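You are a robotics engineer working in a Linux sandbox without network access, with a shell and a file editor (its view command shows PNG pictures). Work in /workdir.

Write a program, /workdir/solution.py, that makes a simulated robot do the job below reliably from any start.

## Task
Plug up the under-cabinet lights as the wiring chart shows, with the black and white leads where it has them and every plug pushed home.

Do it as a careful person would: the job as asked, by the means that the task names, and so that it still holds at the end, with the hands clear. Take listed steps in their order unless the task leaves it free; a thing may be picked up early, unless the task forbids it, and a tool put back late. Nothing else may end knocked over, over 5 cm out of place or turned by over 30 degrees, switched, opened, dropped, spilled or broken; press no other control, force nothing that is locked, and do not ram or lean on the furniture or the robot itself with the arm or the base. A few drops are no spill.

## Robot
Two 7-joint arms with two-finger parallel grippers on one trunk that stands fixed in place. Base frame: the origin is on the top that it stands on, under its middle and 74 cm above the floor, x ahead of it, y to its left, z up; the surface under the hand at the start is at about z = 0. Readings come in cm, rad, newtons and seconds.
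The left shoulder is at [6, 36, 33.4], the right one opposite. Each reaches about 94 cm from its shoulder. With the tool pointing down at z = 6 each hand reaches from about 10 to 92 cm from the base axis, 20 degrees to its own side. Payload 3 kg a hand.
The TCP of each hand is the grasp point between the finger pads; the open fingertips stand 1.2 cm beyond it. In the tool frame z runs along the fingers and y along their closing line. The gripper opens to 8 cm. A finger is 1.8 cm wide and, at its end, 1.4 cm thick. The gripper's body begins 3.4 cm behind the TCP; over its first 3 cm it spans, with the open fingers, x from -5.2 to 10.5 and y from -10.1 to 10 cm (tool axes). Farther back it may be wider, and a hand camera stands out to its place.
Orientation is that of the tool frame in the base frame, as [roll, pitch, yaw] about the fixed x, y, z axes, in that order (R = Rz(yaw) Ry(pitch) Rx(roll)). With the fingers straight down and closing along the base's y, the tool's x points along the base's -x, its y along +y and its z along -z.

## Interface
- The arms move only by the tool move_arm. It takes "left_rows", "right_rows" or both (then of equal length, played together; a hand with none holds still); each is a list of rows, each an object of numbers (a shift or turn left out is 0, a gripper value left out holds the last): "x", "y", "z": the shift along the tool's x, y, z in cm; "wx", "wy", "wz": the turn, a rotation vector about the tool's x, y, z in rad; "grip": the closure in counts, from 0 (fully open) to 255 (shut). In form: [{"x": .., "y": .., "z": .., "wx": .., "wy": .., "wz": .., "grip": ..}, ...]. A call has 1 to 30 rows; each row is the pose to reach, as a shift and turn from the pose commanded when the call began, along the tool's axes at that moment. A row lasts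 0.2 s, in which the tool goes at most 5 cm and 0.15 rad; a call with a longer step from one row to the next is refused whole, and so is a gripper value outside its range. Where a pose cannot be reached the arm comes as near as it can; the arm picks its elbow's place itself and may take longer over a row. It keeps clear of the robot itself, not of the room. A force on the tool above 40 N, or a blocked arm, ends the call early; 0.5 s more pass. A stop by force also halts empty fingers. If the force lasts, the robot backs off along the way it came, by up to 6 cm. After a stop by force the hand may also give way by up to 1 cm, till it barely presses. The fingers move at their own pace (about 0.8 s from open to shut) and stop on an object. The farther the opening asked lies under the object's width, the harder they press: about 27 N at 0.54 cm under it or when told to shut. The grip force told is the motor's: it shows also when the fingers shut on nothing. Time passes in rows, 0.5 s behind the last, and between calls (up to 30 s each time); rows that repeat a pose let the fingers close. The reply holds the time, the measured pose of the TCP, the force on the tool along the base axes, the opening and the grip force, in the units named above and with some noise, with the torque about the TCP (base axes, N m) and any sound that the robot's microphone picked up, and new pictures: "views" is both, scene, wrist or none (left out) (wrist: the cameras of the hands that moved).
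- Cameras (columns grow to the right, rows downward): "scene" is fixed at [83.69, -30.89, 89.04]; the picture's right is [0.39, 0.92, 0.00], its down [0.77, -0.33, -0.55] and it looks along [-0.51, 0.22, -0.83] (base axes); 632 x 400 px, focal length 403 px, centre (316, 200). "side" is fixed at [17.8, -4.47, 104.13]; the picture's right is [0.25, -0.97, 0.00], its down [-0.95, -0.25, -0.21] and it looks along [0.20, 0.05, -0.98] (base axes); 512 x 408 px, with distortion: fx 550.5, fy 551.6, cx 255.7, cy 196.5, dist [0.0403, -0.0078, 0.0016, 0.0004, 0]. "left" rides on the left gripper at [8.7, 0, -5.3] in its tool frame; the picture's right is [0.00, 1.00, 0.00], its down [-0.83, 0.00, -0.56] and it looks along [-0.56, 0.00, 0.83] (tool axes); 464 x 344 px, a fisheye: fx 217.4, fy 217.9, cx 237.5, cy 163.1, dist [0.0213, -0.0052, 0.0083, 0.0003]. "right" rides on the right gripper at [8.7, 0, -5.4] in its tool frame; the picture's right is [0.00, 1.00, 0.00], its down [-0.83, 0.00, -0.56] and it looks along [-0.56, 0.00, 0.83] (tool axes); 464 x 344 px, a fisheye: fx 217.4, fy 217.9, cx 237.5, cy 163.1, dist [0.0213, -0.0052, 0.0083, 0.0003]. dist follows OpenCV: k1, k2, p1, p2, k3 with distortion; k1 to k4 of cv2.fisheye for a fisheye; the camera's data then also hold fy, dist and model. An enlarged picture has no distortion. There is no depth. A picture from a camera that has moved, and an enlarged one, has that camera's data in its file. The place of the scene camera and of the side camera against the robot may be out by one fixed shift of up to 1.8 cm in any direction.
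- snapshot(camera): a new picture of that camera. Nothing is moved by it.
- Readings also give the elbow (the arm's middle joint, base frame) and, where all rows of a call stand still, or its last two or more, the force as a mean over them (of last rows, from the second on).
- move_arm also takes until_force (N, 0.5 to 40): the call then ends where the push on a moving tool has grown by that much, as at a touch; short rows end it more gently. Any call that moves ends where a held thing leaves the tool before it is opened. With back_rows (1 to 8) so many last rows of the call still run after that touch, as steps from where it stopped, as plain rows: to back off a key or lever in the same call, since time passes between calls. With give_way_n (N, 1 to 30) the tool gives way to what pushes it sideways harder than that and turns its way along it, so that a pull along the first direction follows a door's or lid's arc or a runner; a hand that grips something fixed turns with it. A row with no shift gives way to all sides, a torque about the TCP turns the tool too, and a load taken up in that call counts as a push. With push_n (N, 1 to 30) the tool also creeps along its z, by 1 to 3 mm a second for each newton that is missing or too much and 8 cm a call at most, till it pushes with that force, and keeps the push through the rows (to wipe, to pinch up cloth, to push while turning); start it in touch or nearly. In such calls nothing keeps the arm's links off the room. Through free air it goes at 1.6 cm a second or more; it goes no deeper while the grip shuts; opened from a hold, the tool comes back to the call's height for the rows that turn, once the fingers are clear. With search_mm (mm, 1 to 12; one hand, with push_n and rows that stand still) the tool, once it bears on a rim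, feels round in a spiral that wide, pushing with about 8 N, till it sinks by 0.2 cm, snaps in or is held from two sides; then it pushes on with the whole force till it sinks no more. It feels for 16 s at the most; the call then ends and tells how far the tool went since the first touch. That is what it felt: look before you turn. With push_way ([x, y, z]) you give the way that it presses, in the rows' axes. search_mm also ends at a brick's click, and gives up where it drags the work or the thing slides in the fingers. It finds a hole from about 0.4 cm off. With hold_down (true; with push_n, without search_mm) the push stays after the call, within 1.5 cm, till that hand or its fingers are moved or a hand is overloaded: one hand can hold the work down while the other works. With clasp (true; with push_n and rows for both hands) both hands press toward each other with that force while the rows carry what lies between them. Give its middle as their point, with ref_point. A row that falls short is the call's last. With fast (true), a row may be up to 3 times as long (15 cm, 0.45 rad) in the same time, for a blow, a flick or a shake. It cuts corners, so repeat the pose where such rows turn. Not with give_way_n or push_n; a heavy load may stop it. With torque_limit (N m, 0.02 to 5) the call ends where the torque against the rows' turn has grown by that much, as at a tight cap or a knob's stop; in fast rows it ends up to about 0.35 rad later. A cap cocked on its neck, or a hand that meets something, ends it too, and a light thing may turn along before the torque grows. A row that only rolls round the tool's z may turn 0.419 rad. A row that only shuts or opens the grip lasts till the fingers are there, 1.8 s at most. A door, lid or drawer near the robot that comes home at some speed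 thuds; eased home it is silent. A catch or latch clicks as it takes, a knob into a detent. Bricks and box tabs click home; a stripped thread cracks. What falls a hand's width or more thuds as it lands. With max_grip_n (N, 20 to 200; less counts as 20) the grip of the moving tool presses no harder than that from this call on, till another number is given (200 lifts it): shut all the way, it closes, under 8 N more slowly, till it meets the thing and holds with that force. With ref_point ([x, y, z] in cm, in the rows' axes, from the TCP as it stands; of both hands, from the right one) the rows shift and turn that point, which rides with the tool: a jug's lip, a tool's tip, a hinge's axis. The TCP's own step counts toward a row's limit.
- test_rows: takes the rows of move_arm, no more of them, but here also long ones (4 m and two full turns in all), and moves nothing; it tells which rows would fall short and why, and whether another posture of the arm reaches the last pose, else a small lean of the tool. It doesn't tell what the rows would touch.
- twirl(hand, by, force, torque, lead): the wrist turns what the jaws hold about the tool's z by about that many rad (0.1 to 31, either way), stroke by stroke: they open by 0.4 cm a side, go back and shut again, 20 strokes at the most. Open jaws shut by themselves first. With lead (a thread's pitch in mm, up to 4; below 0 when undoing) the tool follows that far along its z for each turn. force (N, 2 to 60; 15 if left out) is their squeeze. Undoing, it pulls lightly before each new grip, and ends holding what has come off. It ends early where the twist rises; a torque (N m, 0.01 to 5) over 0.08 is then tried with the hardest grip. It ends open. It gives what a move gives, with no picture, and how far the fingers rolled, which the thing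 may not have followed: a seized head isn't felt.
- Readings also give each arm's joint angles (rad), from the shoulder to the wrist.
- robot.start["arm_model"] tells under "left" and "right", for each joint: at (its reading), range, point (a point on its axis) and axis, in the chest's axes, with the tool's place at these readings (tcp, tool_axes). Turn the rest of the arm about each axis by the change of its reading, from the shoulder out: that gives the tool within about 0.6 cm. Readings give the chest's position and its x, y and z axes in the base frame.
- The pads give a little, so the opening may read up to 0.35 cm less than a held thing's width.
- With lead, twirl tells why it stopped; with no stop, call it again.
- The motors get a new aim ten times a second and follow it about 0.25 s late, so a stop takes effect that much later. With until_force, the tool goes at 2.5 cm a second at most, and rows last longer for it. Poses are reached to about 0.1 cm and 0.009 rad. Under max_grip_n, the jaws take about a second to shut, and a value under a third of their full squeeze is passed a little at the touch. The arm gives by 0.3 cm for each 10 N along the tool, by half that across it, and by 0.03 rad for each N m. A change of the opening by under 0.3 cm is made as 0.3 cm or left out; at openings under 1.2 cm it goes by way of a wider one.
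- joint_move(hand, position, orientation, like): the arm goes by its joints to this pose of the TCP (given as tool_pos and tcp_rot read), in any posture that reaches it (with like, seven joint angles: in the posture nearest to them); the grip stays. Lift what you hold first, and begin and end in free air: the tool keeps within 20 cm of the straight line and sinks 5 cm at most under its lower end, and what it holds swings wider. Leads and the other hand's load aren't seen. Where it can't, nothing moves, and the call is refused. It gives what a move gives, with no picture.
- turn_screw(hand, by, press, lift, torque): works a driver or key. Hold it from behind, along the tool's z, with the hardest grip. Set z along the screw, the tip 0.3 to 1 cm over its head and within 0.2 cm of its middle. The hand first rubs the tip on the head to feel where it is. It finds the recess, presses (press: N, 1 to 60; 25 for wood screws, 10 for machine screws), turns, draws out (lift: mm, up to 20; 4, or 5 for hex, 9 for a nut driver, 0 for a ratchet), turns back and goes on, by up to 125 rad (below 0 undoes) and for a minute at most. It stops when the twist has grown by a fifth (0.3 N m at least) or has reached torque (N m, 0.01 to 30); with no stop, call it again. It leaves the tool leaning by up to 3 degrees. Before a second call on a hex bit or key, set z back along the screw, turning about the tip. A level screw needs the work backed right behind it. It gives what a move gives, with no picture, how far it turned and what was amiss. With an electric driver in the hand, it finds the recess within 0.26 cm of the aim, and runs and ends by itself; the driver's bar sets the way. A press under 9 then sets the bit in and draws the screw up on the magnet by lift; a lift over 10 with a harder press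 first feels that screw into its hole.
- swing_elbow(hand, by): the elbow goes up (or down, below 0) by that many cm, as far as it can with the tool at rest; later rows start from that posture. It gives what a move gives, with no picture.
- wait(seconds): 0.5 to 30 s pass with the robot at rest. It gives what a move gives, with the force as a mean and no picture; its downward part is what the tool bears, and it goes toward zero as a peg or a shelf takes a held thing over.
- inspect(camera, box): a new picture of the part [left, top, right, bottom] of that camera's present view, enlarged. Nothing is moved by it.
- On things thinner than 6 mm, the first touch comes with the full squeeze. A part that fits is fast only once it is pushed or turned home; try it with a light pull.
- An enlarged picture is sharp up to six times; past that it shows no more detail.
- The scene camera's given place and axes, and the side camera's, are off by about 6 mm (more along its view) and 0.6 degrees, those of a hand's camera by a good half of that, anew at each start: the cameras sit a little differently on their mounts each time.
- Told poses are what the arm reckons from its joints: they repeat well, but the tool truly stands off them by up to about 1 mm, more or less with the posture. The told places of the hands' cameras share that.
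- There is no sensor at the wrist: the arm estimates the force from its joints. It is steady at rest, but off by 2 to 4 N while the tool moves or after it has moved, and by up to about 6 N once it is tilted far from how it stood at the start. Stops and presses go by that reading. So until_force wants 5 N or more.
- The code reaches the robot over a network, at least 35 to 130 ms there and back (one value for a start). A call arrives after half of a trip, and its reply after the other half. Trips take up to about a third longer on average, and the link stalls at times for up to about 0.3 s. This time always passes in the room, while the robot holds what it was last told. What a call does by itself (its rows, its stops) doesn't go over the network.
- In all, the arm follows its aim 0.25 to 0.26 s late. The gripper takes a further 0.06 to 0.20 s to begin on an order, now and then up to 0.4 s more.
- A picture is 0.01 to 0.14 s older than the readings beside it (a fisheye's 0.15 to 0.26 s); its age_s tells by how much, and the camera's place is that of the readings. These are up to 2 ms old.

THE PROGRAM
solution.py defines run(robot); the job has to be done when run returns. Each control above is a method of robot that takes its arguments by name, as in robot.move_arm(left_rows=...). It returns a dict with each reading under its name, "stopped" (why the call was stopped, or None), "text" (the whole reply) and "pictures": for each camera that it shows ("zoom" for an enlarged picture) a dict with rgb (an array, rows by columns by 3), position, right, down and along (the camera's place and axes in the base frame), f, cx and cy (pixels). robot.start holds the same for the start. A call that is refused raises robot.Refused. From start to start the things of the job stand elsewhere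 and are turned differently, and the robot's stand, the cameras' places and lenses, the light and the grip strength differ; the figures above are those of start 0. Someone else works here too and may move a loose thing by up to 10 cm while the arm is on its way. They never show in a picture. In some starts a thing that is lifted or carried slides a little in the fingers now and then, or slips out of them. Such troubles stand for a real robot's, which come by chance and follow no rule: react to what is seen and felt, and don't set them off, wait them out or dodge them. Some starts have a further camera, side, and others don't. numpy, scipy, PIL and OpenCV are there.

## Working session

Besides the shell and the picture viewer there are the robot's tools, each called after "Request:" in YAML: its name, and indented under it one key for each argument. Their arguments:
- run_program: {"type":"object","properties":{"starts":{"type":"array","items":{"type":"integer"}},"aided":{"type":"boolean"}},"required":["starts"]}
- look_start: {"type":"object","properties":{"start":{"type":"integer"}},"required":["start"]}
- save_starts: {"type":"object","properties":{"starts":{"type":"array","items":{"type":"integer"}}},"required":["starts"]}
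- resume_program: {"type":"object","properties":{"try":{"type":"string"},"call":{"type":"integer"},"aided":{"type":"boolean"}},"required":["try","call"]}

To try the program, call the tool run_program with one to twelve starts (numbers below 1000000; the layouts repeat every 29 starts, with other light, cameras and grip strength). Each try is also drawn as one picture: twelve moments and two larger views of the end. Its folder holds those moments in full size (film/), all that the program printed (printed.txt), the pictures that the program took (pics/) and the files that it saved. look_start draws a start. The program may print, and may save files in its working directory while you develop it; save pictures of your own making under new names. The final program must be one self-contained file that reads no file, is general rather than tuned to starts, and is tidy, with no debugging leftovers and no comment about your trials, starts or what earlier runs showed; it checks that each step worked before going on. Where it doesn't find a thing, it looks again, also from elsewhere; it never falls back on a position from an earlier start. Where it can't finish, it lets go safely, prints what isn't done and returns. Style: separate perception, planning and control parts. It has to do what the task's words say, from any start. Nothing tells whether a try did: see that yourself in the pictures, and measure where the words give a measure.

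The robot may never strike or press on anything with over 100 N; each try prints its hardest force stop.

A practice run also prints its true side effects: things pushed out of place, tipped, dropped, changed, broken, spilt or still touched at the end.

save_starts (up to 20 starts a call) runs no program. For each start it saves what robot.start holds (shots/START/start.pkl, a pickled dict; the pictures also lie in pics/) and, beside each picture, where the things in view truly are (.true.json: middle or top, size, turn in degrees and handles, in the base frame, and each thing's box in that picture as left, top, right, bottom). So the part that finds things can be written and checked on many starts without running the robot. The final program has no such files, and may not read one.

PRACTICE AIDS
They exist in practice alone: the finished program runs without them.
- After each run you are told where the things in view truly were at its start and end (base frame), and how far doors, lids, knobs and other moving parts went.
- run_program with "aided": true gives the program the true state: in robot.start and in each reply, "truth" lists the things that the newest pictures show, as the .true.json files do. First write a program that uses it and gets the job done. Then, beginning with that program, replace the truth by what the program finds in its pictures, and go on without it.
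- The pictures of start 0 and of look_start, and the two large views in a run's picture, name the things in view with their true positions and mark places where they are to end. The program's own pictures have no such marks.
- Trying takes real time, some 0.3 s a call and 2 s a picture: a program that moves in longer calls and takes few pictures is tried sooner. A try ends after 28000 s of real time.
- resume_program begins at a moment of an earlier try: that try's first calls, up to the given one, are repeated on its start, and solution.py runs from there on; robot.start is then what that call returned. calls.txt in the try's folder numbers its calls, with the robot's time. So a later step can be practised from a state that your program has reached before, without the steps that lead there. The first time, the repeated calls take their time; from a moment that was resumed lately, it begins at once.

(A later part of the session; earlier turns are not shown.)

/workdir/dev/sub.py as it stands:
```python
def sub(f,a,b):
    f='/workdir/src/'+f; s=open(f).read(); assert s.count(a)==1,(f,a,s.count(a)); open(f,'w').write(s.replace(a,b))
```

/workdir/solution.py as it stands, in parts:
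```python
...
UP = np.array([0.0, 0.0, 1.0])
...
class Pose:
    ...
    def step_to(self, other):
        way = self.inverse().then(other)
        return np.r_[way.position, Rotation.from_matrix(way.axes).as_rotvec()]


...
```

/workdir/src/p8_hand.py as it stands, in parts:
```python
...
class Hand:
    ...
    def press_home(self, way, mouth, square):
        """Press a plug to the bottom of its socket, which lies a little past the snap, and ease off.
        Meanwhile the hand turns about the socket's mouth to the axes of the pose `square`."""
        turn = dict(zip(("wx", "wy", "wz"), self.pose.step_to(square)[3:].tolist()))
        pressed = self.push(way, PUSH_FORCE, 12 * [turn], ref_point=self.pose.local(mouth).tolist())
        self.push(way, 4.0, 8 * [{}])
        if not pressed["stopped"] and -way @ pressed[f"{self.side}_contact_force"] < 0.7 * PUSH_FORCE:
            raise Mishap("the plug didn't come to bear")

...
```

```bash
cd /workdir && cat src/p9_job.py && cat dev/t_press.py && cat dev/build.sh
```

```text
# ======================================================================================
# Control: the job
# ======================================================================================

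class Job:
    """`seated` has the plugs that are home, by socket; `failed` has the steps that went wrong."""

    def __init__(self, robot):
        self.hands = {side: Hand(robot, side) for side in ("left", "right")}
        self.shoulders = {side: hand.shoulder for side, hand in self.hands.items()}
        self.hand, self.rail, self.wiring = None, None, []
        self.seated, self.leads, self.failed = {}, [], []

    def park(self, hand):
        hand.rise_to(TRAVEL_HEIGHT + 5.0)
        hand.travel(Pose(np.array([36.0, 52.0 * np.sign(hand.shoulder[1]), 38.0]), TOOL_DOWN))

    def use(self, side):
        """Work with this hand from now on, the other one being out of the way."""
        if self.hand not in (None, self.hands[side]):
            self.park(self.hand)
        self.hand = self.hands[side]
        return self.hand

    # ----- Getting to know the place -----

    def prepare(self):
        for hand in self.hands.values():
            hand.rise_to(38.0)
        for hand in self.hands.values():
            self.park(hand)
        for side in self.hands:
            self.calibrate(self.use(side))
        self.rail = self.look_for_rail()
        self.wiring = self.look_for_chart(self.hand)

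    def calibrate(self, hand):
        """Find out how a hand's camera sits on its mount."""
        for eye in FINGER_VIEWPOINTS:
            hand.aim_camera(np.array(eye) * [1, np.sign(hand.shoulder[1]), 1], 0.1, gap=2.0)
            hand.grip(2.0)
            mount = find_mount(hand.look_round(hand.pose.apply([0.0, 0.0, 0.2]), 2.9).placed(hand.mount), hand.gap)
            if mount:
                hand.mount = mount
                return
        raise Mishap(f"the {hand.side} camera doesn't show the fingers")

    def look_for_rail(self):
        for eye in RAIL_VIEWPOINTS:
            holes = []
            for side, hand in self.hands.items():
                mirror = np.array([1, np.sign(hand.shoulder[1]), 1])
                self.use(side).aim_camera(eye * mirror, 0.73)
                holes += [find_holes(hand.look_round([eye[0] + 26.0, y, SOCKET_Z] * mirror, 15.0))
                          for y in (13.0, 37.0)]
            rail = find_rail(np.vstack(holes))
            if rail:
                return rail
        raise Mishap("the rail with the sockets wasn't found")

    def look_for_chart(self, hand):
        outline = corners(CHART_WIRES[:, 0] + [-2.0, 2.0], (-3.0, CHART_WIRES[1, 1] + 1.0), [0.0])
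        for eye in map(np.array, CHART_VIEWPOINTS):
            ahead = np.array([66.0, 1.5 * eye[1], 16.0])
            hand.aim_camera(eye, np.arctan2(ahead[0] - eye[0], eye[2] - ahead[2]) + 0.12)
            wide = hand.look_round(ahead, 28.0)
            for sheet in itertools.islice(find_sheets(wide, CHART_LEANS[0]), 3):
                wiring = read_chart(hand.look(sheet.apply(outline)))
                if wiring:
                    return wiring
        raise Mishap("the wiring chart couldn't be read")

    def survey(self, eye):
        """Look at the whole table from one place, and find the leads."""
        self.hand.aim_camera(np.array(eye), np.arctan2(35.5 - eye[0], eye[2]))
        middle = (self.rail.mouth(0)[1] + self.rail.mouth(-1)[1]) / 2
        views = [self.hand.look([[11.0, y, 0.0], [53.0, y, 0.0], [32.0, y - 22.0, 0.0], [32.0, y + 22.0, 0.0]])
                 for y in middle + np.array([-42.0, 0.0, 42.0])]
        self.hand.unwind()
        table = TableMap(views, np.array([8.0, middle - 64.0]), np.array([54.0, middle + 64.0]), 0.1)
        for shoulder in self.shoulders.values():
            table.add_bulk(shoulder * [1, 1, 0], BASE_RADIUS)
        self.leads = [lead for colour in sorted({wire.colour for wire in self.wiring})
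                      for lead in find_leads(table, [wire for wire in self.wiring if wire.colour == colour],
                                             self.rail, self.seated, self.leads)]
        return Scene(table, self.rail, self.leads)

    # ----- Handling plugs -----

    def locate(self, hand, plug, tool):
        """Look at a plug from close above, with the hand turned like this pose. Gives its pose or None."""
        upright = turned(bearing(-tool.axes[:, 0])) @ TOOL_DOWN
        hand.reach(Pose(plug.pose.position, upright).at_height(TRAVEL_HEIGHT), gap=2.3, settle=True)
        return find_resting_plug(hand.look_round(plug.pose.position, 3.8), plug)

    def grasp_plug(self, hand, grasp, expected, found):
        """Take a plug that was expected at one pose and found at another. Gives its pose in the tool frame."""
        tool = found.then(expected.inverse()).then(grasp.tool)
        hand.reach(tool.at_height(TRAVEL_HEIGHT - 2.0), gap=grasp.gap, settle=True)
        hand.reach(tool, stride=0.5, guard=6.0, settle=True)
        hand.take("plug", PLUG_GAPS)
        held = hand.pose.inverse().then(found)
        return Pose(held.position * [1, 0, 1], TOOL_DOWN @ turned(0.0, np.arcsin(held.axes[2, 0])))

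    def grasp_cord(self, hand, grasp, shift):
        """Pinch a cord just above the table, shifted from the plan as its plug was found to be."""
        tool = grasp.tool.shifted(shift * [1, 1, 0])
        hand.reach(tool.at_height(TRAVEL_HEIGHT), gap=grasp.gap, settle=True)
        hand.reach(tool.shifted(0.8 * UP), stride=0.5, guard=6.0, settle=True)
        hand.move(tool, stride=0.1, guard=5.0, settle=True)
        if hand.pose.position[2] > tool.position[2] + 0.5:
            raise Mishap("the hand met something above the cord")
        hand.take("cord", CORD_GAPS)

    def drag(self, hand, step):
        """Draw a plug aside. One that was missed from close by before is drawn by its cord unseen."""
        expected, found = step.plug.pose, self.locate(hand, step.plug, step.grasp.tool)
        if found is None and not (step.grasp.along and any(old.plug.distance(expected) < 1.5 for old in self.failed)):
            raise Mishap("the plug isn't where it lay")
        if step.grasp.along:
            self.grasp_cord(hand, step.grasp, (found or expected).position - expected.position)
        else:
            self.grasp_plug(hand, step.grasp, expected, found)
        hand.reach(hand.pose.shifted(DRAG_HEIGHT * UP))
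        hand.reach(step.aside.at_height(hand.pose.position[2]), stride=0.5, guard=7.0)
        hand.move(hand.pose.shifted(-0.6 * DRAG_HEIGHT * UP), stride=0.1, guard=5.0)
        hand.release()
        hand.grip(FULL_GAP)  # sheds a cord that has curled round a finger

    def fetch(self, hand, step, scene):
        """Pick a plug up, from under a cord if need be, and push it home."""
        found = self.locate(hand, step.plug, step.grasp.tool)
        if found is None:
            raise Mishap("the plug isn't where it lay")
        held = self.grasp_plug(hand, step.grasp, step.plug.pose, found)
        if scene.pinned(step.plug):
            hand.reach(hand.pose.shifted(0.3 * UP - 3.0 * heading(found.yaw)), stride=0.5, guard=8.0)
        hand.reach(hand.pose.at_height(CARRY_HEIGHT), stride=0.5, guard=8.0)
        seat = self.insert(hand, step.socket, held, scene.fixed)
        step.plug.pose, step.plug.socket, step.plug.doubt = seat, step.socket, 0.0
        self.seated[step.socket] = step.plug

    def insert(self, hand, socket, held, tops):
        """Bring the held plug to a socket, watching both on the way, and push it home. Gives its seat."""
        axes, mouth = self.rail.pose.axes, self.rail.mouth(socket)
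        roll, rays = plan_roll(self.rail.seat(socket), held, tops), []

        def tool(out, above=0.0):
            """The tool's pose with the pin's tip so far out of the socket and above it."""
            middle = mouth + axes @ [-out - PIN_LENGTH - PLUG_HALF, 0.0, above]
            return Pose(middle, axes @ rotation([roll, 0.0, 0.0])).then(held.inverse())

        for out, above in ((8.0, 2.8), (1.8, 0.0)):
            hand.reach(tool(out, above), stride=0.5, guard=8.0, settle=True)
            hand.check_hold("plug", PLUG_GAPS)
            view = hand.look_round(hand.pose.apply(held.position), 2.8)
            held = find_held_plug(view.placed(hand.mount), held, hand.gap) or held
            rays += filter(None, [find_socket(view, mouth, axes)])
            mouth = meeting_point(rays, self.rail.mouth(socket), [0.35, 0.5, 0.15])
        hand.reach(tool(0.6), stride=0.5, guard=6.0, settle=True)
        if not snapped(hand.move(tool(-0.5), stride=0.15, guard=6.0)):
            hand.feel_in(axes[:, 0])
        hand.press_home(axes[:, 0], mouth, tool(0.0))
        hand.release()
        return Pose(mouth - PLUG_HALF * axes[:, 0], axes)

    def let_go(self, hand):
        """Put whatever the hand holds back where it was taken, and come clear."""
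        if hand.taken_at and hand.gap > CORD_GAPS[0]:
            if hand.pose.position[2] > hand.taken_at.position[2] + 2 * DRAG_HEIGHT:
                room = min(-6.0 - self.rail.pose.local(hand.pose.position)[0], 0.0)
                hand.move(hand.pose.shifted(room * self.rail.pose.axes[:, 0]), stride=0.5)
                hand.move(hand.taken_at.at_height(CARRY_HEIGHT), stride=0.5, guard=8.0)
            hand.move(hand.pose.at_height(hand.taken_at.position[2] + 0.1), stride=0.5, guard=6.0)
        hand.release()

    # ----- Checking -----

    def check_socket(self, socket):
        """Look at a socket and note whether a plug is home in it. One that stands out is pushed in."""
        colour = next(wire.colour for wire in self.wiring if socket in wire.sockets)
        plug = self.seated.pop(socket, None) or Plug(colour, self.rail.seat(socket), socket)
        side = min(self.hands, key=lambda side: np.linalg.norm(self.shoulders[side] - plug.pose.position))
        hand, axes = self.use(side), plug.pose.axes
        for yaw in (0.0, 0.4, -0.4):
            found = self.locate(hand, plug, Pose(plug.pose.position, axes @ turned(yaw) @ TOOL_DOWN))
            if found is None:
                continue
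            if plug.pose.local(found.position)[0] > -0.35:
                self.seated[socket] = plug
                return
            foot = plug.pose.shifted(-PLUG_SIDE * UP)
            self.grasp_plug(hand, Grasp(side, tool_on(foot, 0.4, 0.47, 0.0, 0.0), 2.3), plug.pose, found)
            hand.press_home(axes[:, 0], self.rail.mouth(socket), hand.pose)
            hand.release()

    def check_sockets(self, sockets):
        for socket in sorted(sockets):
            try:
                self.check_socket(socket)
            except Mishap as mishap:
                print(f"{SOCKETS[socket]} couldn't be checked: {mishap}")
                self.hand.release()

    # ----- The whole -----

    def attempt(self, step, scene):
        """Do a step. If it goes wrong, put the plug back and remember not to try the same again."""
        hand = self.use(step.grasp.side)
        try:
            if step.aside:
                self.drag(hand, step)
            else:
                self.fetch(hand, step, scene)
        except Mishap as mishap:
            print(f"The plug for {SOCKETS[step.socket]} needs another try: {mishap}")
            self.failed.append(step)
            at_socket = hand.taken_at and self.rail.pose.local(hand.pose.position)[0] > -3.5
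            self.let_go(hand)
            self.check_sockets([step.socket] if at_socket else [])

    def choose(self, eye, last):
        """Look at the table and plan. Gives the scene and the next step, which may be None."""
        scene = self.survey(eye)
        if last and last.aside and any(plug.distance(last.plug.pose) < 1.0 for plug in scene.mates):
            self.failed.append(last)
        pairs = assign_sockets(scene.leads, self.wiring, self.rail, self.seated)
        return scene, next_step(scene, pairs, self.shoulders, self.failed)

    def work(self):
        """Do one step after each look at the table. When none is left, check every socket, and if
        one is empty, look again from elsewhere."""
        idle, step = 0, None
        for _ in range(MOST_STEPS):
            last, step = step, None
            if len(self.seated) < len(SOCKETS):
                scene, step = self.choose(TABLE_VIEWPOINTS[idle % len(TABLE_VIEWPOINTS)], last)
            if step:
                self.attempt(step, scene)
                continue
            if last or not idle:
                self.check_sockets(range(len(SOCKETS)))
            idle += 1
            if len(self.seated) == len(SOCKETS) or idle > 2 * len(TABLE_VIEWPOINTS):
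                return

    def finish(self):
        """Take the hands clear and tell how far the job got."""
        for hand in self.hands.values():
            try:
                if hand.taken_at:
                    self.let_go(hand)
                self.park(hand)
            except Mishap as mishap:
                print(f"The {hand.side} hand didn't get to its rest: {mishap}")
        missing = [name for socket, name in enumerate(SOCKETS) if socket not in self.seated]
        print("Not plugged: " + ", ".join(missing) if missing else "Every plug is home.")


def run(robot):
    job = Job(robot)
    try:
        job.prepare()
        job.work()
    except (Mishap, robot.Refused) as trouble:
        print(f"Stopped: {trouble}")
    finally:
        job.finish()
exec(open('/workdir/dev/load.py').read())
W=[]
for run in sorted(d.split('/')[-1] for p in sys.argv[1:] for d in glob.glob(f'/workdir/runs/{p}*')):
    L=[x for x in getlog(run) if x[0]=='call']
    for i,(n,c,a,r) in enumerate(L):
        if 'ref_point' in a:
            s='left' if 'left_rows' in a else 'right'
            P=lambda j: np.array(L[j][3][s+'_tool_pos']); F=lambda j: np.array(L[j][3][s+'_contact_force'])
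            w=np.r_[(P(i)-P(i-1))[0],F(i),(P(i+1)-P(i))[0],F(i+1),(P(i+3)-P(i+2))[:2]]
            W.append(w)
            if w[0]>0.35 or w[1]>-25 or abs(w[4])>0.06 or abs(w[8])>0.3 or abs(w[9])>0.3 or r['stopped'] or L[i+1][3]['stopped']: print(run,c,P(i),w.round(2),r['stopped'])
W=np.array(W); print(len(W),W.mean(0).round(2),W.std(0).round(2))
#!/bin/bash
cd /workdir; cat src/p*.py > solution.py; [ "$1" = final ] || cat dev/rec.py >> solution.py; python3 -c "import ast;ast.parse(open('solution.py').read())"
```

```bash
cd /workdir && cat src/p1_base.py && python3 dev/t_press.py 040
```

```text
"""Plug up the under-cabinet lights as the wiring chart shows.

Lengths are in cm, angles in rad, forces in N; places are in the base frame unless a name says
otherwise. The file has three parts: perception (pictures to facts), planning (facts to the
next step) and control (steps to calls of the robot).
"""
import contextlib
import itertools
from dataclasses import dataclass

import cv2
import numpy as np
from scipy import ndimage
from scipy.optimize import linear_sum_assignment
from scipy.spatial import cKDTree
from scipy.spatial.transform import Rotation

# ======================================================================================
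# The hardware
# ======================================================================================

# The sockets from the supply's end of the rail on, and how far along the rail they sit.
SOCKETS = ("SUPPLY OUT", "DIMMER IN", "DIMMER OUT", "PUCK 1", "SPLITTER IN", "SPLITTER A",
           "SPLITTER B", "SPLITTER C", "PUCK 2", "LIGHT BAR IN", "LIGHT BAR LINK", "PUCK 3")
SOCKET_ALONG = np.array([0.0, 8.5, 13.5, 21.5, 29.8, 34.6, 39.4, 44.2, 52.5, 61.0, 69.0, 77.5])
SOCKET_Z = 3.5
SOCKET_RADIUS = 0.3
BOARD_TOP = 1.5
DEVICE_TOP = 5.25
KNOB_TOP = 6.4

# The chart draws the sockets in the same order. In units in which its row of pucks has this length,
# the wires lie between these corners, counted from the first puck. It leans at one of these angles.
PUCK_ROW = 21.0
CHART_WIRES = np.array([[-9.0, 5.2], [22.0, 14.0]])
CHART_LEANS = np.radians([62.0, 70.0, 54.0, 78.0, 46.0])

# A plug: half the length and half the width of its body, its pin and its strain relief.
PLUG_HALF = 1.4
PLUG_SIDE = 0.65
PLUG_CHAMFER = 0.2
ON_EDGE = np.pi / 4
PIN_LENGTH = 1.0
PIN_RADIUS = 0.25
RELIEF_LENGTH = 1.0
RELIEF_RADII = (0.42, 0.27)
CORD_RADIUS = 0.18
CORD_LENGTH = 37.5
STUB_LENGTH = 8.0
WORST_LEAD = 45.0
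PUSH_FORCE = 30.0

# The gripper, in its tool frame.
FINGER_TIP = 1.2
FINGER_HALF_WIDTH = 0.9
FINGER_THICKNESS = 1.4
FULL_GAP = 8.0
PLUG_GAPS = (1.0, 1.65)
CORD_GAPS = (0.06, 0.55)

# The arm: where its wrist lies from the TCP, and how near to the shoulder and how far from it;
# how far inward the hand points in the middle of the last joint's range, and how far it may twist from there.
WRIST_BACK = 21.0
WRIST_ASIDE = 8.8
WRIST_RANGE = (21.5, 66.0)
TWIST_MIDDLE = np.pi / 4
MOST_TWIST = 2.4
BASE_RADIUS = 8.5

# Heights taken for narrow and for broad things that lie about, and heights to move at.
LOW_THING = 3.0
TALL_THING = 8.0
DRAG_HEIGHT = 0.5
CARRY_HEIGHT = 7.0
TRAVEL_HEIGHT = 11.0

# Places for the hand's camera, each tried when the one before didn't show what was looked for.
FINGER_VIEWPOINTS = ((24.0, 22.0, 30.0), (20.0, 16.0, 34.0), (28.0, 30.0, 34.0))
RAIL_VIEWPOINTS = ((22.0, 22.0, 30.0), (14.0, 22.0, 36.0), (30.0, 22.0, 34.0))
CHART_VIEWPOINTS = ((28.0, 0.0, 42.0), (30.0, 15.0, 48.0), (30.0, -15.0, 48.0), (18.0, 0.0, 52.0))
TABLE_VIEWPOINTS = ((29.0, 0.0, 62.0), (25.0, 10.0, 62.0), (32.0, -10.0, 62.0))
MOST_STEPS = 45

UP = np.array([0.0, 0.0, 1.0])
TOOL_DOWN = np.diag([-1.0, 1.0, -1.0])


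def rotation(vector):
    return Rotation.from_rotvec(vector).as_matrix()


def heading(yaw):
    return np.array([np.cos(yaw), np.sin(yaw), 0.0])


def bearing(way):
    return np.arctan2(way[1], way[0])


def wrap(angle):
    return (angle + np.pi) % (2 * np.pi) - np.pi


def unit(vectors):
    return vectors / np.maximum(np.linalg.norm(vectors, axis=-1, keepdims=True), 1e-9)


def turned(yaw, pitch=0.0):
    """Axes whose x points to this yaw and dips by this pitch."""
    return rotation([0.0, 0.0, yaw]) @ rotation([0.0, pitch, 0.0])


@dataclass
class Pose:
    """A frame: its origin, and its axes as the columns of a matrix."""
    position: np.ndarray
    axes: np.ndarray

    @property
    def yaw(self):
        return bearing(self.axes[:, 0])

    def apply(self, points):
        return np.asarray(points) @ self.axes.T + self.position

    def local(self, points):
        return (np.asarray(points) - self.position) @ self.axes

    def then(self, inner):
        return Pose(self.apply(inner.position), self.axes @ inner.axes)

    def inverse(self):
        return Pose(-self.position @ self.axes, self.axes.T)

    def shifted(self, shift):
        return Pose(self.position + shift, self.axes)

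    def at_height(self, height):
        return self.shifted((height - self.position[2]) * UP)

    def stepped(self, change):
        """This pose after a shift and a turn, six numbers in its own axes."""
        return self.then(Pose(np.asarray(change[:3], float), rotation(change[3:])))

    def step_to(self, other):
        way = self.inverse().then(other)
        return np.r_[way.position, Rotation.from_matrix(way.axes).as_rotvec()]


040_start159 198 [47.3  -9.53  4.19] [  0.4  -28.7   -3.8    7.5   -0.02  -3.7    0.4   -0.8    0.2    0.01] None
040_start161 174 [47.44 33.01  4.3 ] [  0.51 -29.     1.1    7.8   -0.02  -2.5    1.    -1.1   -0.04  -0.01] None
040_start161 218 [47.21 24.99  4.26] [  0.35 -28.7    1.2    9.7   -0.02  -4.3    2.     1.3    0.15  -0.01] None
040_start163 131 [ 46.95 -22.49   4.3 ] [-0.02 -0.7  -1.1   1.6   0.01 -3.7  -0.2   2.6  -0.09 -0.02] stopped in row 4 (right hand): the force on the tool passed its limit at 40 N (the readings are from after the stop); the commanded pose is now the measured one
144 [  0.07 -29.87   0.07   9.24  -0.02  -3.95   0.2    0.13   0.03  -0.  ] [0.09 2.64 3.19 1.76 0.01 0.98 1.5  1.54 0.08 0.04]
```

```bash
cd /workdir && python3 - <<'EOF'
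exec(open('dev/sub.py').read())
sub('p8_hand.py', '''        Meanwhile the hand turns about the socket's mouth to the axes of the pose `square`."""
        turn = dict(zip(("wx", "wy", "wz"), self.pose.step_to(square)[3:].tolist()))
''', '''        Meanwhile the hand swivels about the socket's mouth to the yaw of the pose `square`."""
        upright = UP @ self.pose.axes
        swivel = upright * (upright @ self.pose.step_to(square)[3:])
        turn = dict(zip(("wx", "wy", "wz"), swivel.tolist()))
''')
EOF
dev/build.sh && cp solution.py dev/sol_052.py && wc -l solution.py
```

```text
1640 solution.py
```

Request:
run_program:
  starts: [175,176,177,178,179,180,181,182,183,184,185,186]

```text
start 175: the program ran to its end; ended at 744 s after 362 calls; force stops 0; side effects: none; picture: runs/041_start175/film.png
truly, at the start (base frame, cm): black lead middle [25.9, 27.6, 0.3]; black plug middle [36.9, 31.1, 0.7], turned -89.0 degrees; black plug middle [37.2, 24.3, 0.7], turned -94.0 degrees; black lead middle [31.9, 26.7, 0.4]; black plug middle [43.5, 29.9, 0.7], turned -90.0 degrees; black plug middle [42.3, 22.8, 0.7], turned -88.0 degrees; white lead middle [28.3, 4.7, 0.3]; white plug middle [37.1, 12.3, 0.7], turned -67.0 degrees; white plug middle [39.9, 5.9, 0.7], turned -67.0 degrees; white lead middle [31.4, -5.4, 0.3]; white plug middle [42.9, -4.1, 0.7], turned -101.0 degrees; white plug middle [41.6, -11.0, 0.7], turned -101.0 degrees; white lead middle [32.7, -19.5, 0.3]; white plug middle [43.7, -15.9, 0.7], turned -87.0 degrees; white plug middle [44.0, -22.9, 0.7], turned -91.0 degrees; white lead middle [31.4, -25.3, 0.3]
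truly, at the end (base frame, cm): black lead middle [36.2, 37.4, 1.7]; black plug middle [47.1, 41.5, 3.5], turned -90.0 degrees; black plug middle [47.1, 33.0, 3.5], turned -90.0 degrees; black lead middle [36.6, 19.6, 1.8]; black plug middle [47.0, 28.0, 3.5], turned -90.0 degrees; black plug middle [47.1, 11.7, 3.5], turned -90.0 degrees; white lead middle [36.4, 13.3, 1.6]; white plug middle [47.1, 20.0, 3.5], turned -90.0 degrees; white plug middle [47.1, 6.9, 3.5], turned -90.0 degrees; white lead middle [36.4, -4.6, 1.6]; white plug middle [47.1, 2.1, 3.5], turned -90.0 degrees; white plug middle [47.1, -11.0, 3.5], turned -90.0 degrees; white lead middle [37.6, -13.0, 1.7]; white plug middle [47.1, -2.7, 3.5], turned -90.0 degrees; white plug middle [47.1, -19.5, 3.5], turned -90.0 degrees; white lead middle [38.1, -27.5, 1.7]
Every plug is home.

start 176: the program ran to its end; ended at 661 s after 319 calls; force stops 0; side effects: none; picture: runs/041_start176/film.png
truly, at the start (base frame, cm): black lead middle [17.1, 18.2, 0.3]; black plug middle [27.8, 22.6, 0.7], turned -85.0 degrees; black plug middle [28.4, 15.6, 0.7], turned -85.0 degrees; black lead middle [33.0, 9.3, 0.3]; black plug middle [39.7, 18.7, 0.7], turned -56.0 degrees; black plug middle [44.1, 13.3, 0.7], turned -54.0 degrees; white lead middle [32.6, 4.8, 0.3]; white plug middle [43.8, 1.6, 0.7], turned -123.0 degrees; white plug middle [40.0, -4.3, 0.7], turned -123.0 degrees; white lead middle [31.9, -12.6, 0.3]; white plug middle [43.2, -10.2, 0.7], turned -95.0 degrees; white plug middle [42.6, -17.1, 0.7], turned -95.0 degrees; white lead middle [27.0, -31.2, 0.3]; white plug middle [36.8, -25.0, 0.7], turned -75.0 degrees; white plug middle [38.6, -31.7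, 0.7], turned -75.0 degrees; white lead middle [24.6, -50.0, 0.3]
truly, at the end (base frame, cm): black lead middle [36.2, 27.5, 1.7]; black plug middle [47.1, 31.5, 3.5], turned -90.0 degrees; black plug middle [47.1, 23.0, 3.5], turned -90.0 degrees; black lead middle [37.2, 9.5, 1.7]; black plug middle [47.1, 18.0, 3.5], turned -90.0 degrees; black plug middle [47.1, 1.7, 3.5], turned -90.0 degrees; white lead middle [37.4, 1.8, 1.4]; white plug middle [47.1, 10.0, 3.5], turned -90.0 degrees; white plug middle [47.1, -3.1, 3.5], turned -90.0 degrees; white lead middle [36.4, -14.6, 1.7]; white plug middle [47.1, -7.9, 3.5], turned -90.0 degrees; white plug middle [47.1, -21.0, 3.5], turned -90.0 degrees; white lead middle [36.7, -21.2, 1.8]; white plug middle [47.1, -12.7, 3.5], turned -90.0 degrees; white plug middle [47.1, -29.5, 3.5], turned -90.0 degrees; white lead middle [36.2, -42.1, 1.7]
Every plug is home.

start 177: the program ran to its end; ended at 727 s after 357 calls; force stops 0; side effects: none; picture: runs/041_start177/film.png
truly, at the start (base frame, cm): black lead middle [25.8, 45.7, 0.3]; black plug middle [37.5, 44.6, 0.7], turned -114.0 degrees; black plug middle [34.6, 38.2, 0.7], turned -114.0 degrees; black lead middle [31.4, 26.1, 0.3]; black plug middle [41.8, 31.1, 0.7], turned -82.0 degrees; black plug middle [42.8, 24.2, 0.7], turned -82.0 degrees; white lead middle [28.3, 10.1, 0.3]; white plug middle [39.6, 13.9, 0.7], turned -87.0 degrees; white plug middle [39.1, 6.9, 0.7], turned -90.0 degrees; white lead middle [24.3, 2.1, 0.4]; white plug middle [36.0, 2.6, 0.7], turned -101.0 degrees; white plug middle [34.0, -3.9, 0.7], turned -108.0 degrees; white lead middle [21.8, -15.9, 0.3]; white plug middle [31.9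, -10.2, 0.7], turned -78.0 degrees; white plug middle [33.3, -17.1, 0.7], turned -78.0 degrees; white lead middle [29.9, -32.1, 0.3]
truly, at the end (base frame, cm): black lead middle [36.2, 36.9, 1.8]; black plug middle [47.1, 41.5, 3.5], turned -91.0 degrees; black plug middle [47.1, 33.0, 3.5], turned -90.0 degrees; black lead middle [36.6, 19.7, 1.8]; black plug middle [47.1, 28.0, 3.5], turned -90.0 degrees; black plug middle [47.1, 11.7, 3.5], turned -90.0 degrees; white lead middle [36.4, 13.3, 1.7]; white plug middle [47.1, 20.0, 3.5], turned -90.0 degrees; white plug middle [47.1, 6.9, 3.5], turned -90.0 degrees; white lead middle [36.4, -4.2, 1.6]; white plug middle [47.1, 2.1, 3.5], turned -90.0 degrees; white plug middle [47.1, -11.0, 3.5], turned -90.0 degrees; white lead middle [36.7, -11.5, 1.8]; white plug middle [47.1, -2.7, 3.5], turned -90.0 degrees; white plug middle [47.1, -19.5, 3.5], turned -90.0 degrees; white lead middle [36.2, -31.5, 1.7]
Every plug is home.

start 178: the program ran to its end; ended at 719 s after 358 calls; force stops 0; side effects: none; picture: runs/041_start178/film.png
truly, at the start (base frame, cm): black lead middle [28.8, 43.9, 0.3]; black plug middle [40.3, 42.7, 0.7], turned -114.0 degrees; black plug middle [37.5, 36.3, 0.7], turned -114.0 degrees; black lead middle [25.5, 31.1, 0.3]; black plug middle [36.9, 28.4, 0.7], turned -121.0 degrees; black plug middle [33.3, 22.4, 0.7], turned -121.0 degrees; white lead middle [31.5, 13.5, 0.3]; white plug middle [42.6, 16.9, 0.7], turned -90.0 degrees; white plug middle [42.6, 9.9, 0.7], turned -90.0 degrees; white lead middle [31.7, -10.1, 0.4]; white plug middle [41.1, -3.1, 0.7], turned -70.0 degrees; white plug middle [43.1, -9.7, 0.7], turned -75.0 degrees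; white lead middle [31.8, -18.8, 0.3]; white plug middle [43.1, -16.1, 0.7], turned -94.0 degrees; white plug middle [42.6, -23.1, 0.7], turned -95.0 degrees; white lead middle [28.7, -36.1, 0.3]
truly, at the end (base frame, cm): black lead middle [36.2, 37.0, 1.7]; black plug middle [47.1, 41.5, 3.5], turned -90.0 degrees; black plug middle [47.1, 33.0, 3.5], turned -90.0 degrees; black lead middle [36.6, 19.9, 1.7]; black plug middle [47.1, 28.0, 3.5], turned -90.0 degrees; black plug middle [47.1, 11.7, 3.5], turned -90.0 degrees; white lead middle [36.4, 13.6, 1.7]; white plug middle [47.1, 20.0, 3.5], turned -90.0 degrees; white plug middle [47.1, 6.9, 3.5], turned -90.0 degrees; white lead middle [36.4, -4.8, 1.6]; white plug middle [47.1, 2.1, 3.5], turned -90.0 degrees; white plug middle [47.1, -11.0, 3.5], turned -90.0 degrees; white lead middle [36.7, -10.9, 1.7]; white plug middle [47.1, -2.7, 3.5], turned -90.0 degrees; white plug middle [47.1, -19.5, 3.5], turned -90.0 degrees; white lead middle [36.2, -31.5, 1.7]
Every plug is home.

start 179: the program ran to its end; ended at 739 s after 359 calls; force stops 0; side effects: none; picture: runs/041_start179/film.png
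truly, at the start (base frame, cm): black lead middle [25.0, 42.2, 0.3]; black plug middle [35.9, 38.3, 0.7], turned -127.0 degrees; black plug middle [31.7, 32.7, 0.7], turned -127.0 degrees; black lead middle [32.5, 11.1, 0.3]; black plug middle [42.6, 16.9, 0.7], turned -77.0 degrees; black plug middle [44.0, 10.0, 0.7], turned -80.0 degrees; white lead middle [24.1, 6.2, 0.4]; white plug middle [34.8, 11.5, 0.7], turned -79.0 degrees; white plug middle [35.2, 4.7, 0.7], turned -77.0 degrees; white lead middle [28.9, 1.2, 0.3]; white plug middle [39.9, -0.1, 0.7], turned -117.0 degrees; white plug middle [37.9, -6.9, 0.7], turned -121.0 degrees; white lead middle [23.9, -21.0, 0.3]; white plug middle [31.6, -12.2, 0.7], turned -59.0 degrees; white plug middle [35.2, -18.2, 0.7], turned -59.0 degrees; white lead middle [32.7, -34.2, 0.3]
truly, at the end (base frame, cm): black lead middle [36.2, 37.5, 1.7]; black plug middle [47.0, 41.5, 3.5], turned -90.0 degrees; black plug middle [47.1, 33.0, 3.5], turned -90.0 degrees; black lead middle [36.6, 19.9, 1.6]; black plug middle [47.1, 28.0, 3.5], turned -90.0 degrees; black plug middle [47.1, 11.7, 3.5], turned -90.0 degrees; white lead middle [36.3, 13.6, 1.7]; white plug middle [47.0, 20.0, 3.5], turned -90.0 degrees; white plug middle [47.1, 6.9, 3.5], turned -90.0 degrees; white lead middle [36.4, -4.6, 1.7]; white plug middle [47.1, 2.1, 3.5], turned -90.0 degrees; white plug middle [47.1, -11.0, 3.5], turned -90.0 degrees; white lead middle [36.7, -11.2, 1.7]; white plug middle [47.1, -2.7, 3.4], turned -90.0 degrees; white plug middle [47.1, -19.5, 3.5], turned -90.0 degrees; white lead middle [36.2, -31.5, 1.7]
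Every plug is home.

start 180: the program ran to its end; ended at 732 s after 372 calls; force stops 0; side effects: none; picture: runs/041_start180/film.png
truly, at the start (base frame, cm): black lead middle [28.4, 42.4, 0.3]; black plug middle [39.8, 44.8, 0.7], turned -96.0 degrees; black plug middle [39.1, 37.9, 0.7], turned -96.0 degrees; black lead middle [31.2, 28.2, 0.3]; black plug middle [41.9, 32.8, 0.7], turned -84.0 degrees; black plug middle [42.6, 25.8, 0.7], turned -84.0 degrees; white lead middle [25.4, 16.9, 0.3]; white plug middle [37.0, 15.7, 0.7], turned -114.0 degrees; white plug middle [34.2, 9.3, 0.7], turned -114.0 degrees; white lead middle [24.5, 2.0, 0.3]; white plug middle [35.7, 5.1, 0.7], turned -92.0 degrees; white plug middle [35.4, -1.9, 0.7], turned -92.0 degrees; white lead middle [32.0, -6.0, 0.3]; white plug middle [44.1, -5.2, 0.7], turned -114.0 degrees; white plug middle [41.2, -11.6, 0.7], turned -114.0 degrees; white lead middle [27.8, -30.3, 0.3]
truly, at the end (base frame, cm): black lead middle [36.2, 42.5, 1.7]; black plug middle [47.0, 46.5, 3.5], turned -90.0 degrees; black plug middle [47.1, 38.0, 3.5], turned -90.0 degrees; black lead middle [36.6, 24.9, 1.6]; black plug middle [47.1, 33.0, 3.5], turned -90.0 degrees; black plug middle [47.1, 16.7, 3.5], turned -90.0 degrees; white lead middle [36.4, 18.6, 1.7]; white plug middle [47.1, 25.0, 3.5], turned -90.0 degrees; white plug middle [47.1, 11.9, 3.5], turned -90.0 degrees; white lead middle [36.4, 0.7, 1.6]; white plug middle [47.1, 7.1, 3.5], turned -90.0 degrees; white plug middle [47.1, -6.0, 3.5], turned -90.0 degrees; white lead middle [36.8, -6.9, 1.8]; white plug middle [47.1, 2.3, 3.5], turned -90.0 degrees; white plug middle [47.1, -14.5, 3.5],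 turned -90.0 degrees; white lead middle [36.2, -26.5, 1.7]
The plug for SPLITTER C needs another try: the fingers don't hold the cord: they are 0.00 cm apart
Every plug is home.

start 181: the program ran to its end; ended at 719 s after 371 calls; force stops 0; side effects: none; picture: runs/041_start181/film.png
truly, at the start (base frame, cm): black lead middle [31.6, 44.6, 0.3]; black plug middle [42.4, 48.7, 0.7], turned -87.0 degrees; black plug middle [42.8, 41.7, 0.7], turned -87.0 degrees; black lead middle [30.1, 23.2, 0.3]; black plug middle [38.7, 31.1, 0.7], turned -65.0 degrees; black plug middle [41.6, 24.7, 0.7], turned -65.0 degrees; white lead middle [27.9, 12.3, 0.4]; white plug middle [38.2, 17.6, 0.7], turned -80.0 degrees; white plug middle [39.5, 10.7, 0.7], turned -80.0 degrees; white lead middle [26.4, 4.1, 0.3]; white plug middle [38.0, 4.8, 0.7], turned -104.0 degrees; white plug middle [36.3, -2.0, 0.7], turned -104.0 degrees; white lead middle [23.2, -12.9, 0.3]; white plug middle [34.1, -8.8, 0.7], turned -87.0 degrees; white plug middle [34.5, -15.7, 0.7], turned -87.0 degrees; white lead middle [27.2, -21.8, 0.3]
truly, at the end (base frame, cm): black lead middle [36.2, 42.0, 1.7]; black plug middle [47.1, 46.5, 3.5], turned -90.0 degrees; black plug middle [47.1, 38.0, 3.5], turned -90.0 degrees; black lead middle [36.6, 25.0, 1.6]; black plug middle [47.1, 33.0, 3.5], turned -90.0 degrees; black plug middle [47.1, 16.7, 3.5], turned -90.0 degrees; white lead middle [36.4, 18.0, 1.7]; white plug middle [47.1, 25.0, 3.5], turned -90.0 degrees; white plug middle [47.1, 11.9, 3.5], turned -90.0 degrees; white lead middle [36.4, 0.7, 1.6]; white plug middle [47.1, 7.1, 3.5], turned -90.0 degrees; white plug middle [47.1, -6.0, 3.5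], turned -90.0 degrees; white lead middle [36.7, -6.2, 1.7]; white plug middle [47.1, 2.3, 3.5], turned -90.0 degrees; white plug middle [47.1, -14.5, 3.5], turned -90.0 degrees; white lead middle [36.2, -27.1, 1.7]
Every plug is home.

start 182: the program ran to its end; ended at 723 s after 358 calls; force stops 0; side effects: none; picture: runs/041_start182/film.png
truly, at the start (base frame, cm): black lead middle [29.1, 29.7, 0.5]; black plug middle [35.4, 39.2, 0.7], turned -56.0 degrees; black plug middle [39.9, 34.1, 0.7], turned -51.0 degrees; black lead middle [30.8, 25.0, 0.3]; black plug middle [42.4, 26.6, 0.7], turned -98.0 degrees; black plug middle [41.1, 19.7, 0.7], turned -100.0 degrees; white lead middle [27.8, 11.3, 0.3]; white plug middle [39.3, 12.9, 0.7], turned -100.0 degrees; white plug middle [38.1, 6.0, 0.7], turned -100.0 degrees; white lead middle [27.7, -0.6, 0.3]; white plug middle [39.3, -1.6, 0.7], turned -113.0 degrees; white plug middle [36.6, -8.1, 0.7], turned -113.0 degrees; white lead middle [31.1, -12.3, 0.3]; white plug middle [42.4, -15.0, 0.7], turned -121.0 degrees; white plug middle [38.8, -21.0, 0.7], turned -121.0 degrees; white lead middle [29.8, -31.5, 0.3]
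truly, at the end (base frame, cm): black lead middle [36.2, 37.0, 1.7]; black plug middle [47.0, 41.5, 3.5], turned -90.0 degrees; black plug middle [47.1, 33.0, 3.5], turned -90.0 degrees; black lead middle [36.6, 20.0, 1.6]; black plug middle [47.1, 28.0, 3.5], turned -90.0 degrees; black plug middle [47.1, 11.7, 3.5], turned -90.0 degrees; white lead middle [36.4, 13.5, 1.7]; white plug middle [47.1, 20.0, 3.5], turned -90.0 degrees; white plug middle [47.1, 6.9, 3.5], turned -90.0 degrees; white lead middle [36.4, -4.3, 1.6]; white plug middle [47.1, 2.1, 3.5], turned -90.0 degrees; white plug middle [47.1, -11.0, 3.5], turned -90.0 degrees; white lead middle [36.7, -11.0, 1.7]; white plug middle [47.1, -2.7, 3.5], turned -89.0 degrees; white plug middle [47.1, -19.5, 3.5], turned -90.0 degrees; white lead middle [36.2, -31.5, 1.7]
Every plug is home.

start 183: the program ran to its end; ended at 746 s after 358 calls; force stops 0; side effects: none; picture: runs/041_start183/film.png
truly, at the start (base frame, cm): black lead middle [24.5, 43.2, 0.3]; black plug middle [34.8, 48.5, 0.7], turned -80.0 degrees; black plug middle [36.0, 41.6, 0.7], turned -80.0 degrees; black lead middle [31.7, 29.9, 0.3]; black plug middle [43.3, 29.6, 0.7], turned -109.0 degrees; black plug middle [41.0, 23.0, 0.7], turned -109.0 degrees; white lead middle [27.8, 10.8, 0.3]; white plug middle [37.9, 16.6, 0.7], turned -78.0 degrees; white plug middle [39.4, 9.7, 0.7], turned -78.0 degrees; white lead middle [31.1, -0.4, 0.3]; white plug middle [41.7, 4.4, 0.7], turned -83.0 degrees; white plug middle [42.5, -2.6, 0.7], turned -83.0 degrees; white lead middle [25.2, -11.5, 0.3]; white plug middle [36.8, -10.1, 0.7], turned -101.0 degrees; white plug middle [35.5, -17.0,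 0.7], turned -101.0 degrees; white lead middle [28.6, -34.4, 0.3]
truly, at the end (base frame, cm): black lead middle [36.2, 42.0, 1.7]; black plug middle [47.0, 46.5, 3.5], turned -90.0 degrees; black plug middle [47.0, 38.0, 3.5], turned -90.0 degrees; black lead middle [36.6, 25.0, 1.6]; black plug middle [47.0, 33.0, 3.5], turned -90.0 degrees; black plug middle [47.1, 16.7, 3.5], turned -90.0 degrees; white lead middle [36.4, 18.6, 1.7]; white plug middle [47.1, 25.0, 3.5], turned -90.0 degrees; white plug middle [47.1, 11.9, 3.5], turned -90.0 degrees; white lead middle [36.4, 0.4, 1.6]; white plug middle [47.1, 7.1, 3.5], turned -90.0 degrees; white plug middle [47.1, -6.0, 3.5], turned -90.0 degrees; white lead middle [36.7, -5.9, 1.8]; white plug middle [47.1, 2.3, 3.5], turned -90.0 degrees; white plug middle [47.1, -14.5, 3.5], turned -90.0 degrees; white lead middle [36.5, -24.7, 1.7]
Every plug is home.

start 184: the program ran to its end; ended at 678 s after 342 calls; force stops 0; side effects: none; picture: runs/041_start184/film.png
truly, at the start (base frame, cm): black lead middle [24.2, 37.6, 0.3]; black plug middle [35.2, 41.2, 0.7], turned -90.0 degrees; black plug middle [35.3, 34.2, 0.7], turned -90.0 degrees; black lead middle [28.3, 20.7, 0.3]; black plug middle [39.6, 23.5, 0.7], turned -94.0 degrees; black plug middle [39.1, 16.5, 0.7], turned -94.0 degrees; white lead middle [29.1, 6.8, 0.3]; white plug middle [39.5, 11.8, 0.7], turned -82.0 degrees; white plug middle [40.5, 4.9, 0.7], turned -82.0 degrees; white lead middle [28.6, -3.2, 0.3]; white plug middle [40.0, -1.0, 0.7], turned -97.0 degrees; white plug middle [39.2, -8.0, 0.7], turned -97.0 degrees; white lead middle [24.0, -14.2, 0.3]; white plug middle [35.6, -13.5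, 0.7], turned -104.0 degrees; white plug middle [33.9, -20.3, 0.7], turned -104.0 degrees; white lead middle [26.4, -34.5, 0.3]
truly, at the end (base frame, cm): black lead middle [36.2, 37.0, 1.7]; black plug middle [47.1, 41.5, 3.5], turned -90.0 degrees; black plug middle [47.1, 33.0, 3.5], turned -90.0 degrees; black lead middle [36.6, 19.8, 1.6]; black plug middle [47.1, 28.0, 3.5], turned -90.0 degrees; black plug middle [47.1, 11.7, 3.5], turned -90.0 degrees; white lead middle [36.4, 13.3, 1.7]; white plug middle [47.1, 20.0, 3.5], turned -90.0 degrees; white plug middle [47.1, 6.9, 3.5], turned -90.0 degrees; white lead middle [36.4, -4.4, 1.6]; white plug middle [47.1, 2.1, 3.5], turned -90.0 degrees; white plug middle [47.1, -11.0, 3.5], turned -90.0 degrees; white lead middle [36.7, -11.0, 1.7]; white plug middle [47.1, -2.7, 3.5], turned -90.0 degrees; white plug middle [47.1, -19.5, 3.5], turned -90.0 degrees; white lead middle [36.2, -31.6, 1.7]
Every plug is home.

start 185: the program ran to its end; ended at 730 s after 358 calls; force stops 0; side effects: none; picture: runs/041_start185/film.png
truly, at the start (base frame, cm): black lead middle [27.3, 27.8, 0.3]; black plug middle [39.0, 27.7, 0.7], turned -108.0 degrees; black plug middle [36.8, 21.1, 0.7], turned -108.0 degrees; black lead middle [29.4, 1.6, 0.4]; black plug middle [39.8, 7.0, 0.7], turned -79.0 degrees; black plug middle [40.8, 0.1, 0.7], turned -82.0 degrees; white lead middle [26.0, -4.7, 0.3]; white plug middle [37.5, -6.6, 0.7], turned -115.0 degrees; white plug middle [34.4, -12.8, 0.7], turned -117.0 degrees; white lead middle [31.4, -16.3, 0.4]; white plug middle [41.5, -13.0, 0.7], turned -81.0 degrees; white plug middle [42.6, -19.9, 0.7], turned -81.0 degrees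; white lead middle [24.7, -25.4, 0.3]; white plug middle [36.2, -26.6, 0.7], turned -113.0 degrees; white plug middle [33.5, -33.1, 0.7], turned -113.0 degrees; white lead middle [33.3, -36.0, 0.3]
truly, at the end (base frame, cm): black lead middle [36.2, 27.5, 1.6]; black plug middle [47.1, 31.5, 3.5], turned -90.0 degrees; black plug middle [47.1, 23.0, 3.5], turned -90.0 degrees; black lead middle [36.6, 9.7, 1.6]; black plug middle [47.1, 18.0, 3.5], turned -90.0 degrees; black plug middle [47.1, 1.7, 3.5], turned -90.0 degrees; white lead middle [36.4, 2.7, 1.6]; white plug middle [47.1, 10.0, 3.5], turned -90.0 degrees; white plug middle [47.1, -3.1, 3.5], turned -90.0 degrees; white lead middle [36.6, -13.6, 1.6]; white plug middle [47.1, -7.9, 3.5], turned -90.0 degrees; white plug middle [47.1, -21.0, 3.5], turned -90.0 degrees; white lead middle [36.7, -20.9, 1.7]; white plug middle [47.1, -12.7, 3.5], turned -90.0 degrees; white plug middle [47.1, -29.5, 3.5], turned -90.0 degrees; white lead middle [38.9, -46.9, 1.7]
Every plug is home.

start 186: the program ran to its end; ended at 881 s after 443 calls; force stops 0; side effects: none; picture: runs/041_start186/film.png
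truly, at the start (base frame, cm): black lead middle [23.7, 35.7, 0.3]; black plug middle [33.9, 41.2, 0.7], turned -79.0 degrees; black plug middle [35.2, 34.3, 0.7], turned -79.0 degrees; black lead middle [24.2, 23.7, 0.3]; black plug middle [35.7, 25.3, 0.7], turned -100.0 degrees; black plug middle [34.5, 18.4, 0.7], turned -100.0 degrees; white lead middle [28.2, 6.0, 0.3]; white plug middle [37.6, 12.7, 0.7], turned -71.0 degrees; white plug middle [39.8, 6.2, 0.7], turned -77.0 degrees; white lead middle [27.3, -0.3, 0.4]; white plug middle [38.9, 1.0, 0.7], turned -100.0 degrees; white plug middle [37.3, -5.8, 0.7], turned -104.0 degrees; white lead middle [28.7, -10.4, 0.3]; white plug middle [40.3, -11.2, 0.7], turned -111.0 degrees; white plug middle [37.7, -17.7, 0.7], turned -111.0 degrees; white lead middle [32.2, -37.1, 0.3]
truly, at the end (base frame, cm): black lead middle [36.2, 37.6, 1.7]; black plug middle [47.1, 41.5, 3.5], turned -90.0 degrees; black plug middle [47.1, 33.0, 3.5], turned -90.0 degrees; black lead middle [36.7, 20.3, 1.7]; black plug middle [47.1, 28.0, 3.5], turned -90.0 degrees; black plug middle [47.1, 11.7, 3.5], turned -90.0 degrees; white lead middle [36.4, 13.3, 1.6]; white plug middle [47.1, 20.0, 3.5], turned -90.0 degrees; white plug middle [47.1, 6.9, 3.5], turned -90.0 degrees; white lead middle [36.4, -4.3, 1.6]; white plug middle [47.1, 2.1, 3.5], turned -90.0 degrees; white plug middle [47.1, -11.0, 3.5], turned -90.0 degrees; white lead middle [36.7, -11.3, 1.7]; white plug middle [47.1, -2.7, 3.5], turned -90.0 degrees; white plug middle [47.1, -19.5, 3.5], turned -90.0 degrees; white lead middle [36.2, -31.6, 1.7]
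The plug for SPLITTER IN needs another try: the fingers don't hold the cord: they are 0.00 cm apart
Every plug is home.
```

```bash
cd /workdir; python3 dev/t_press.py 041
```

```text
144 [  0.04 -29.72  -0.1    9.62  -0.01  -3.94   0.13   0.78   0.03  -0.  ] [0.04 1.12 3.24 1.42 0.01 1.16 1.36 1.52 0.07 0.03]
```

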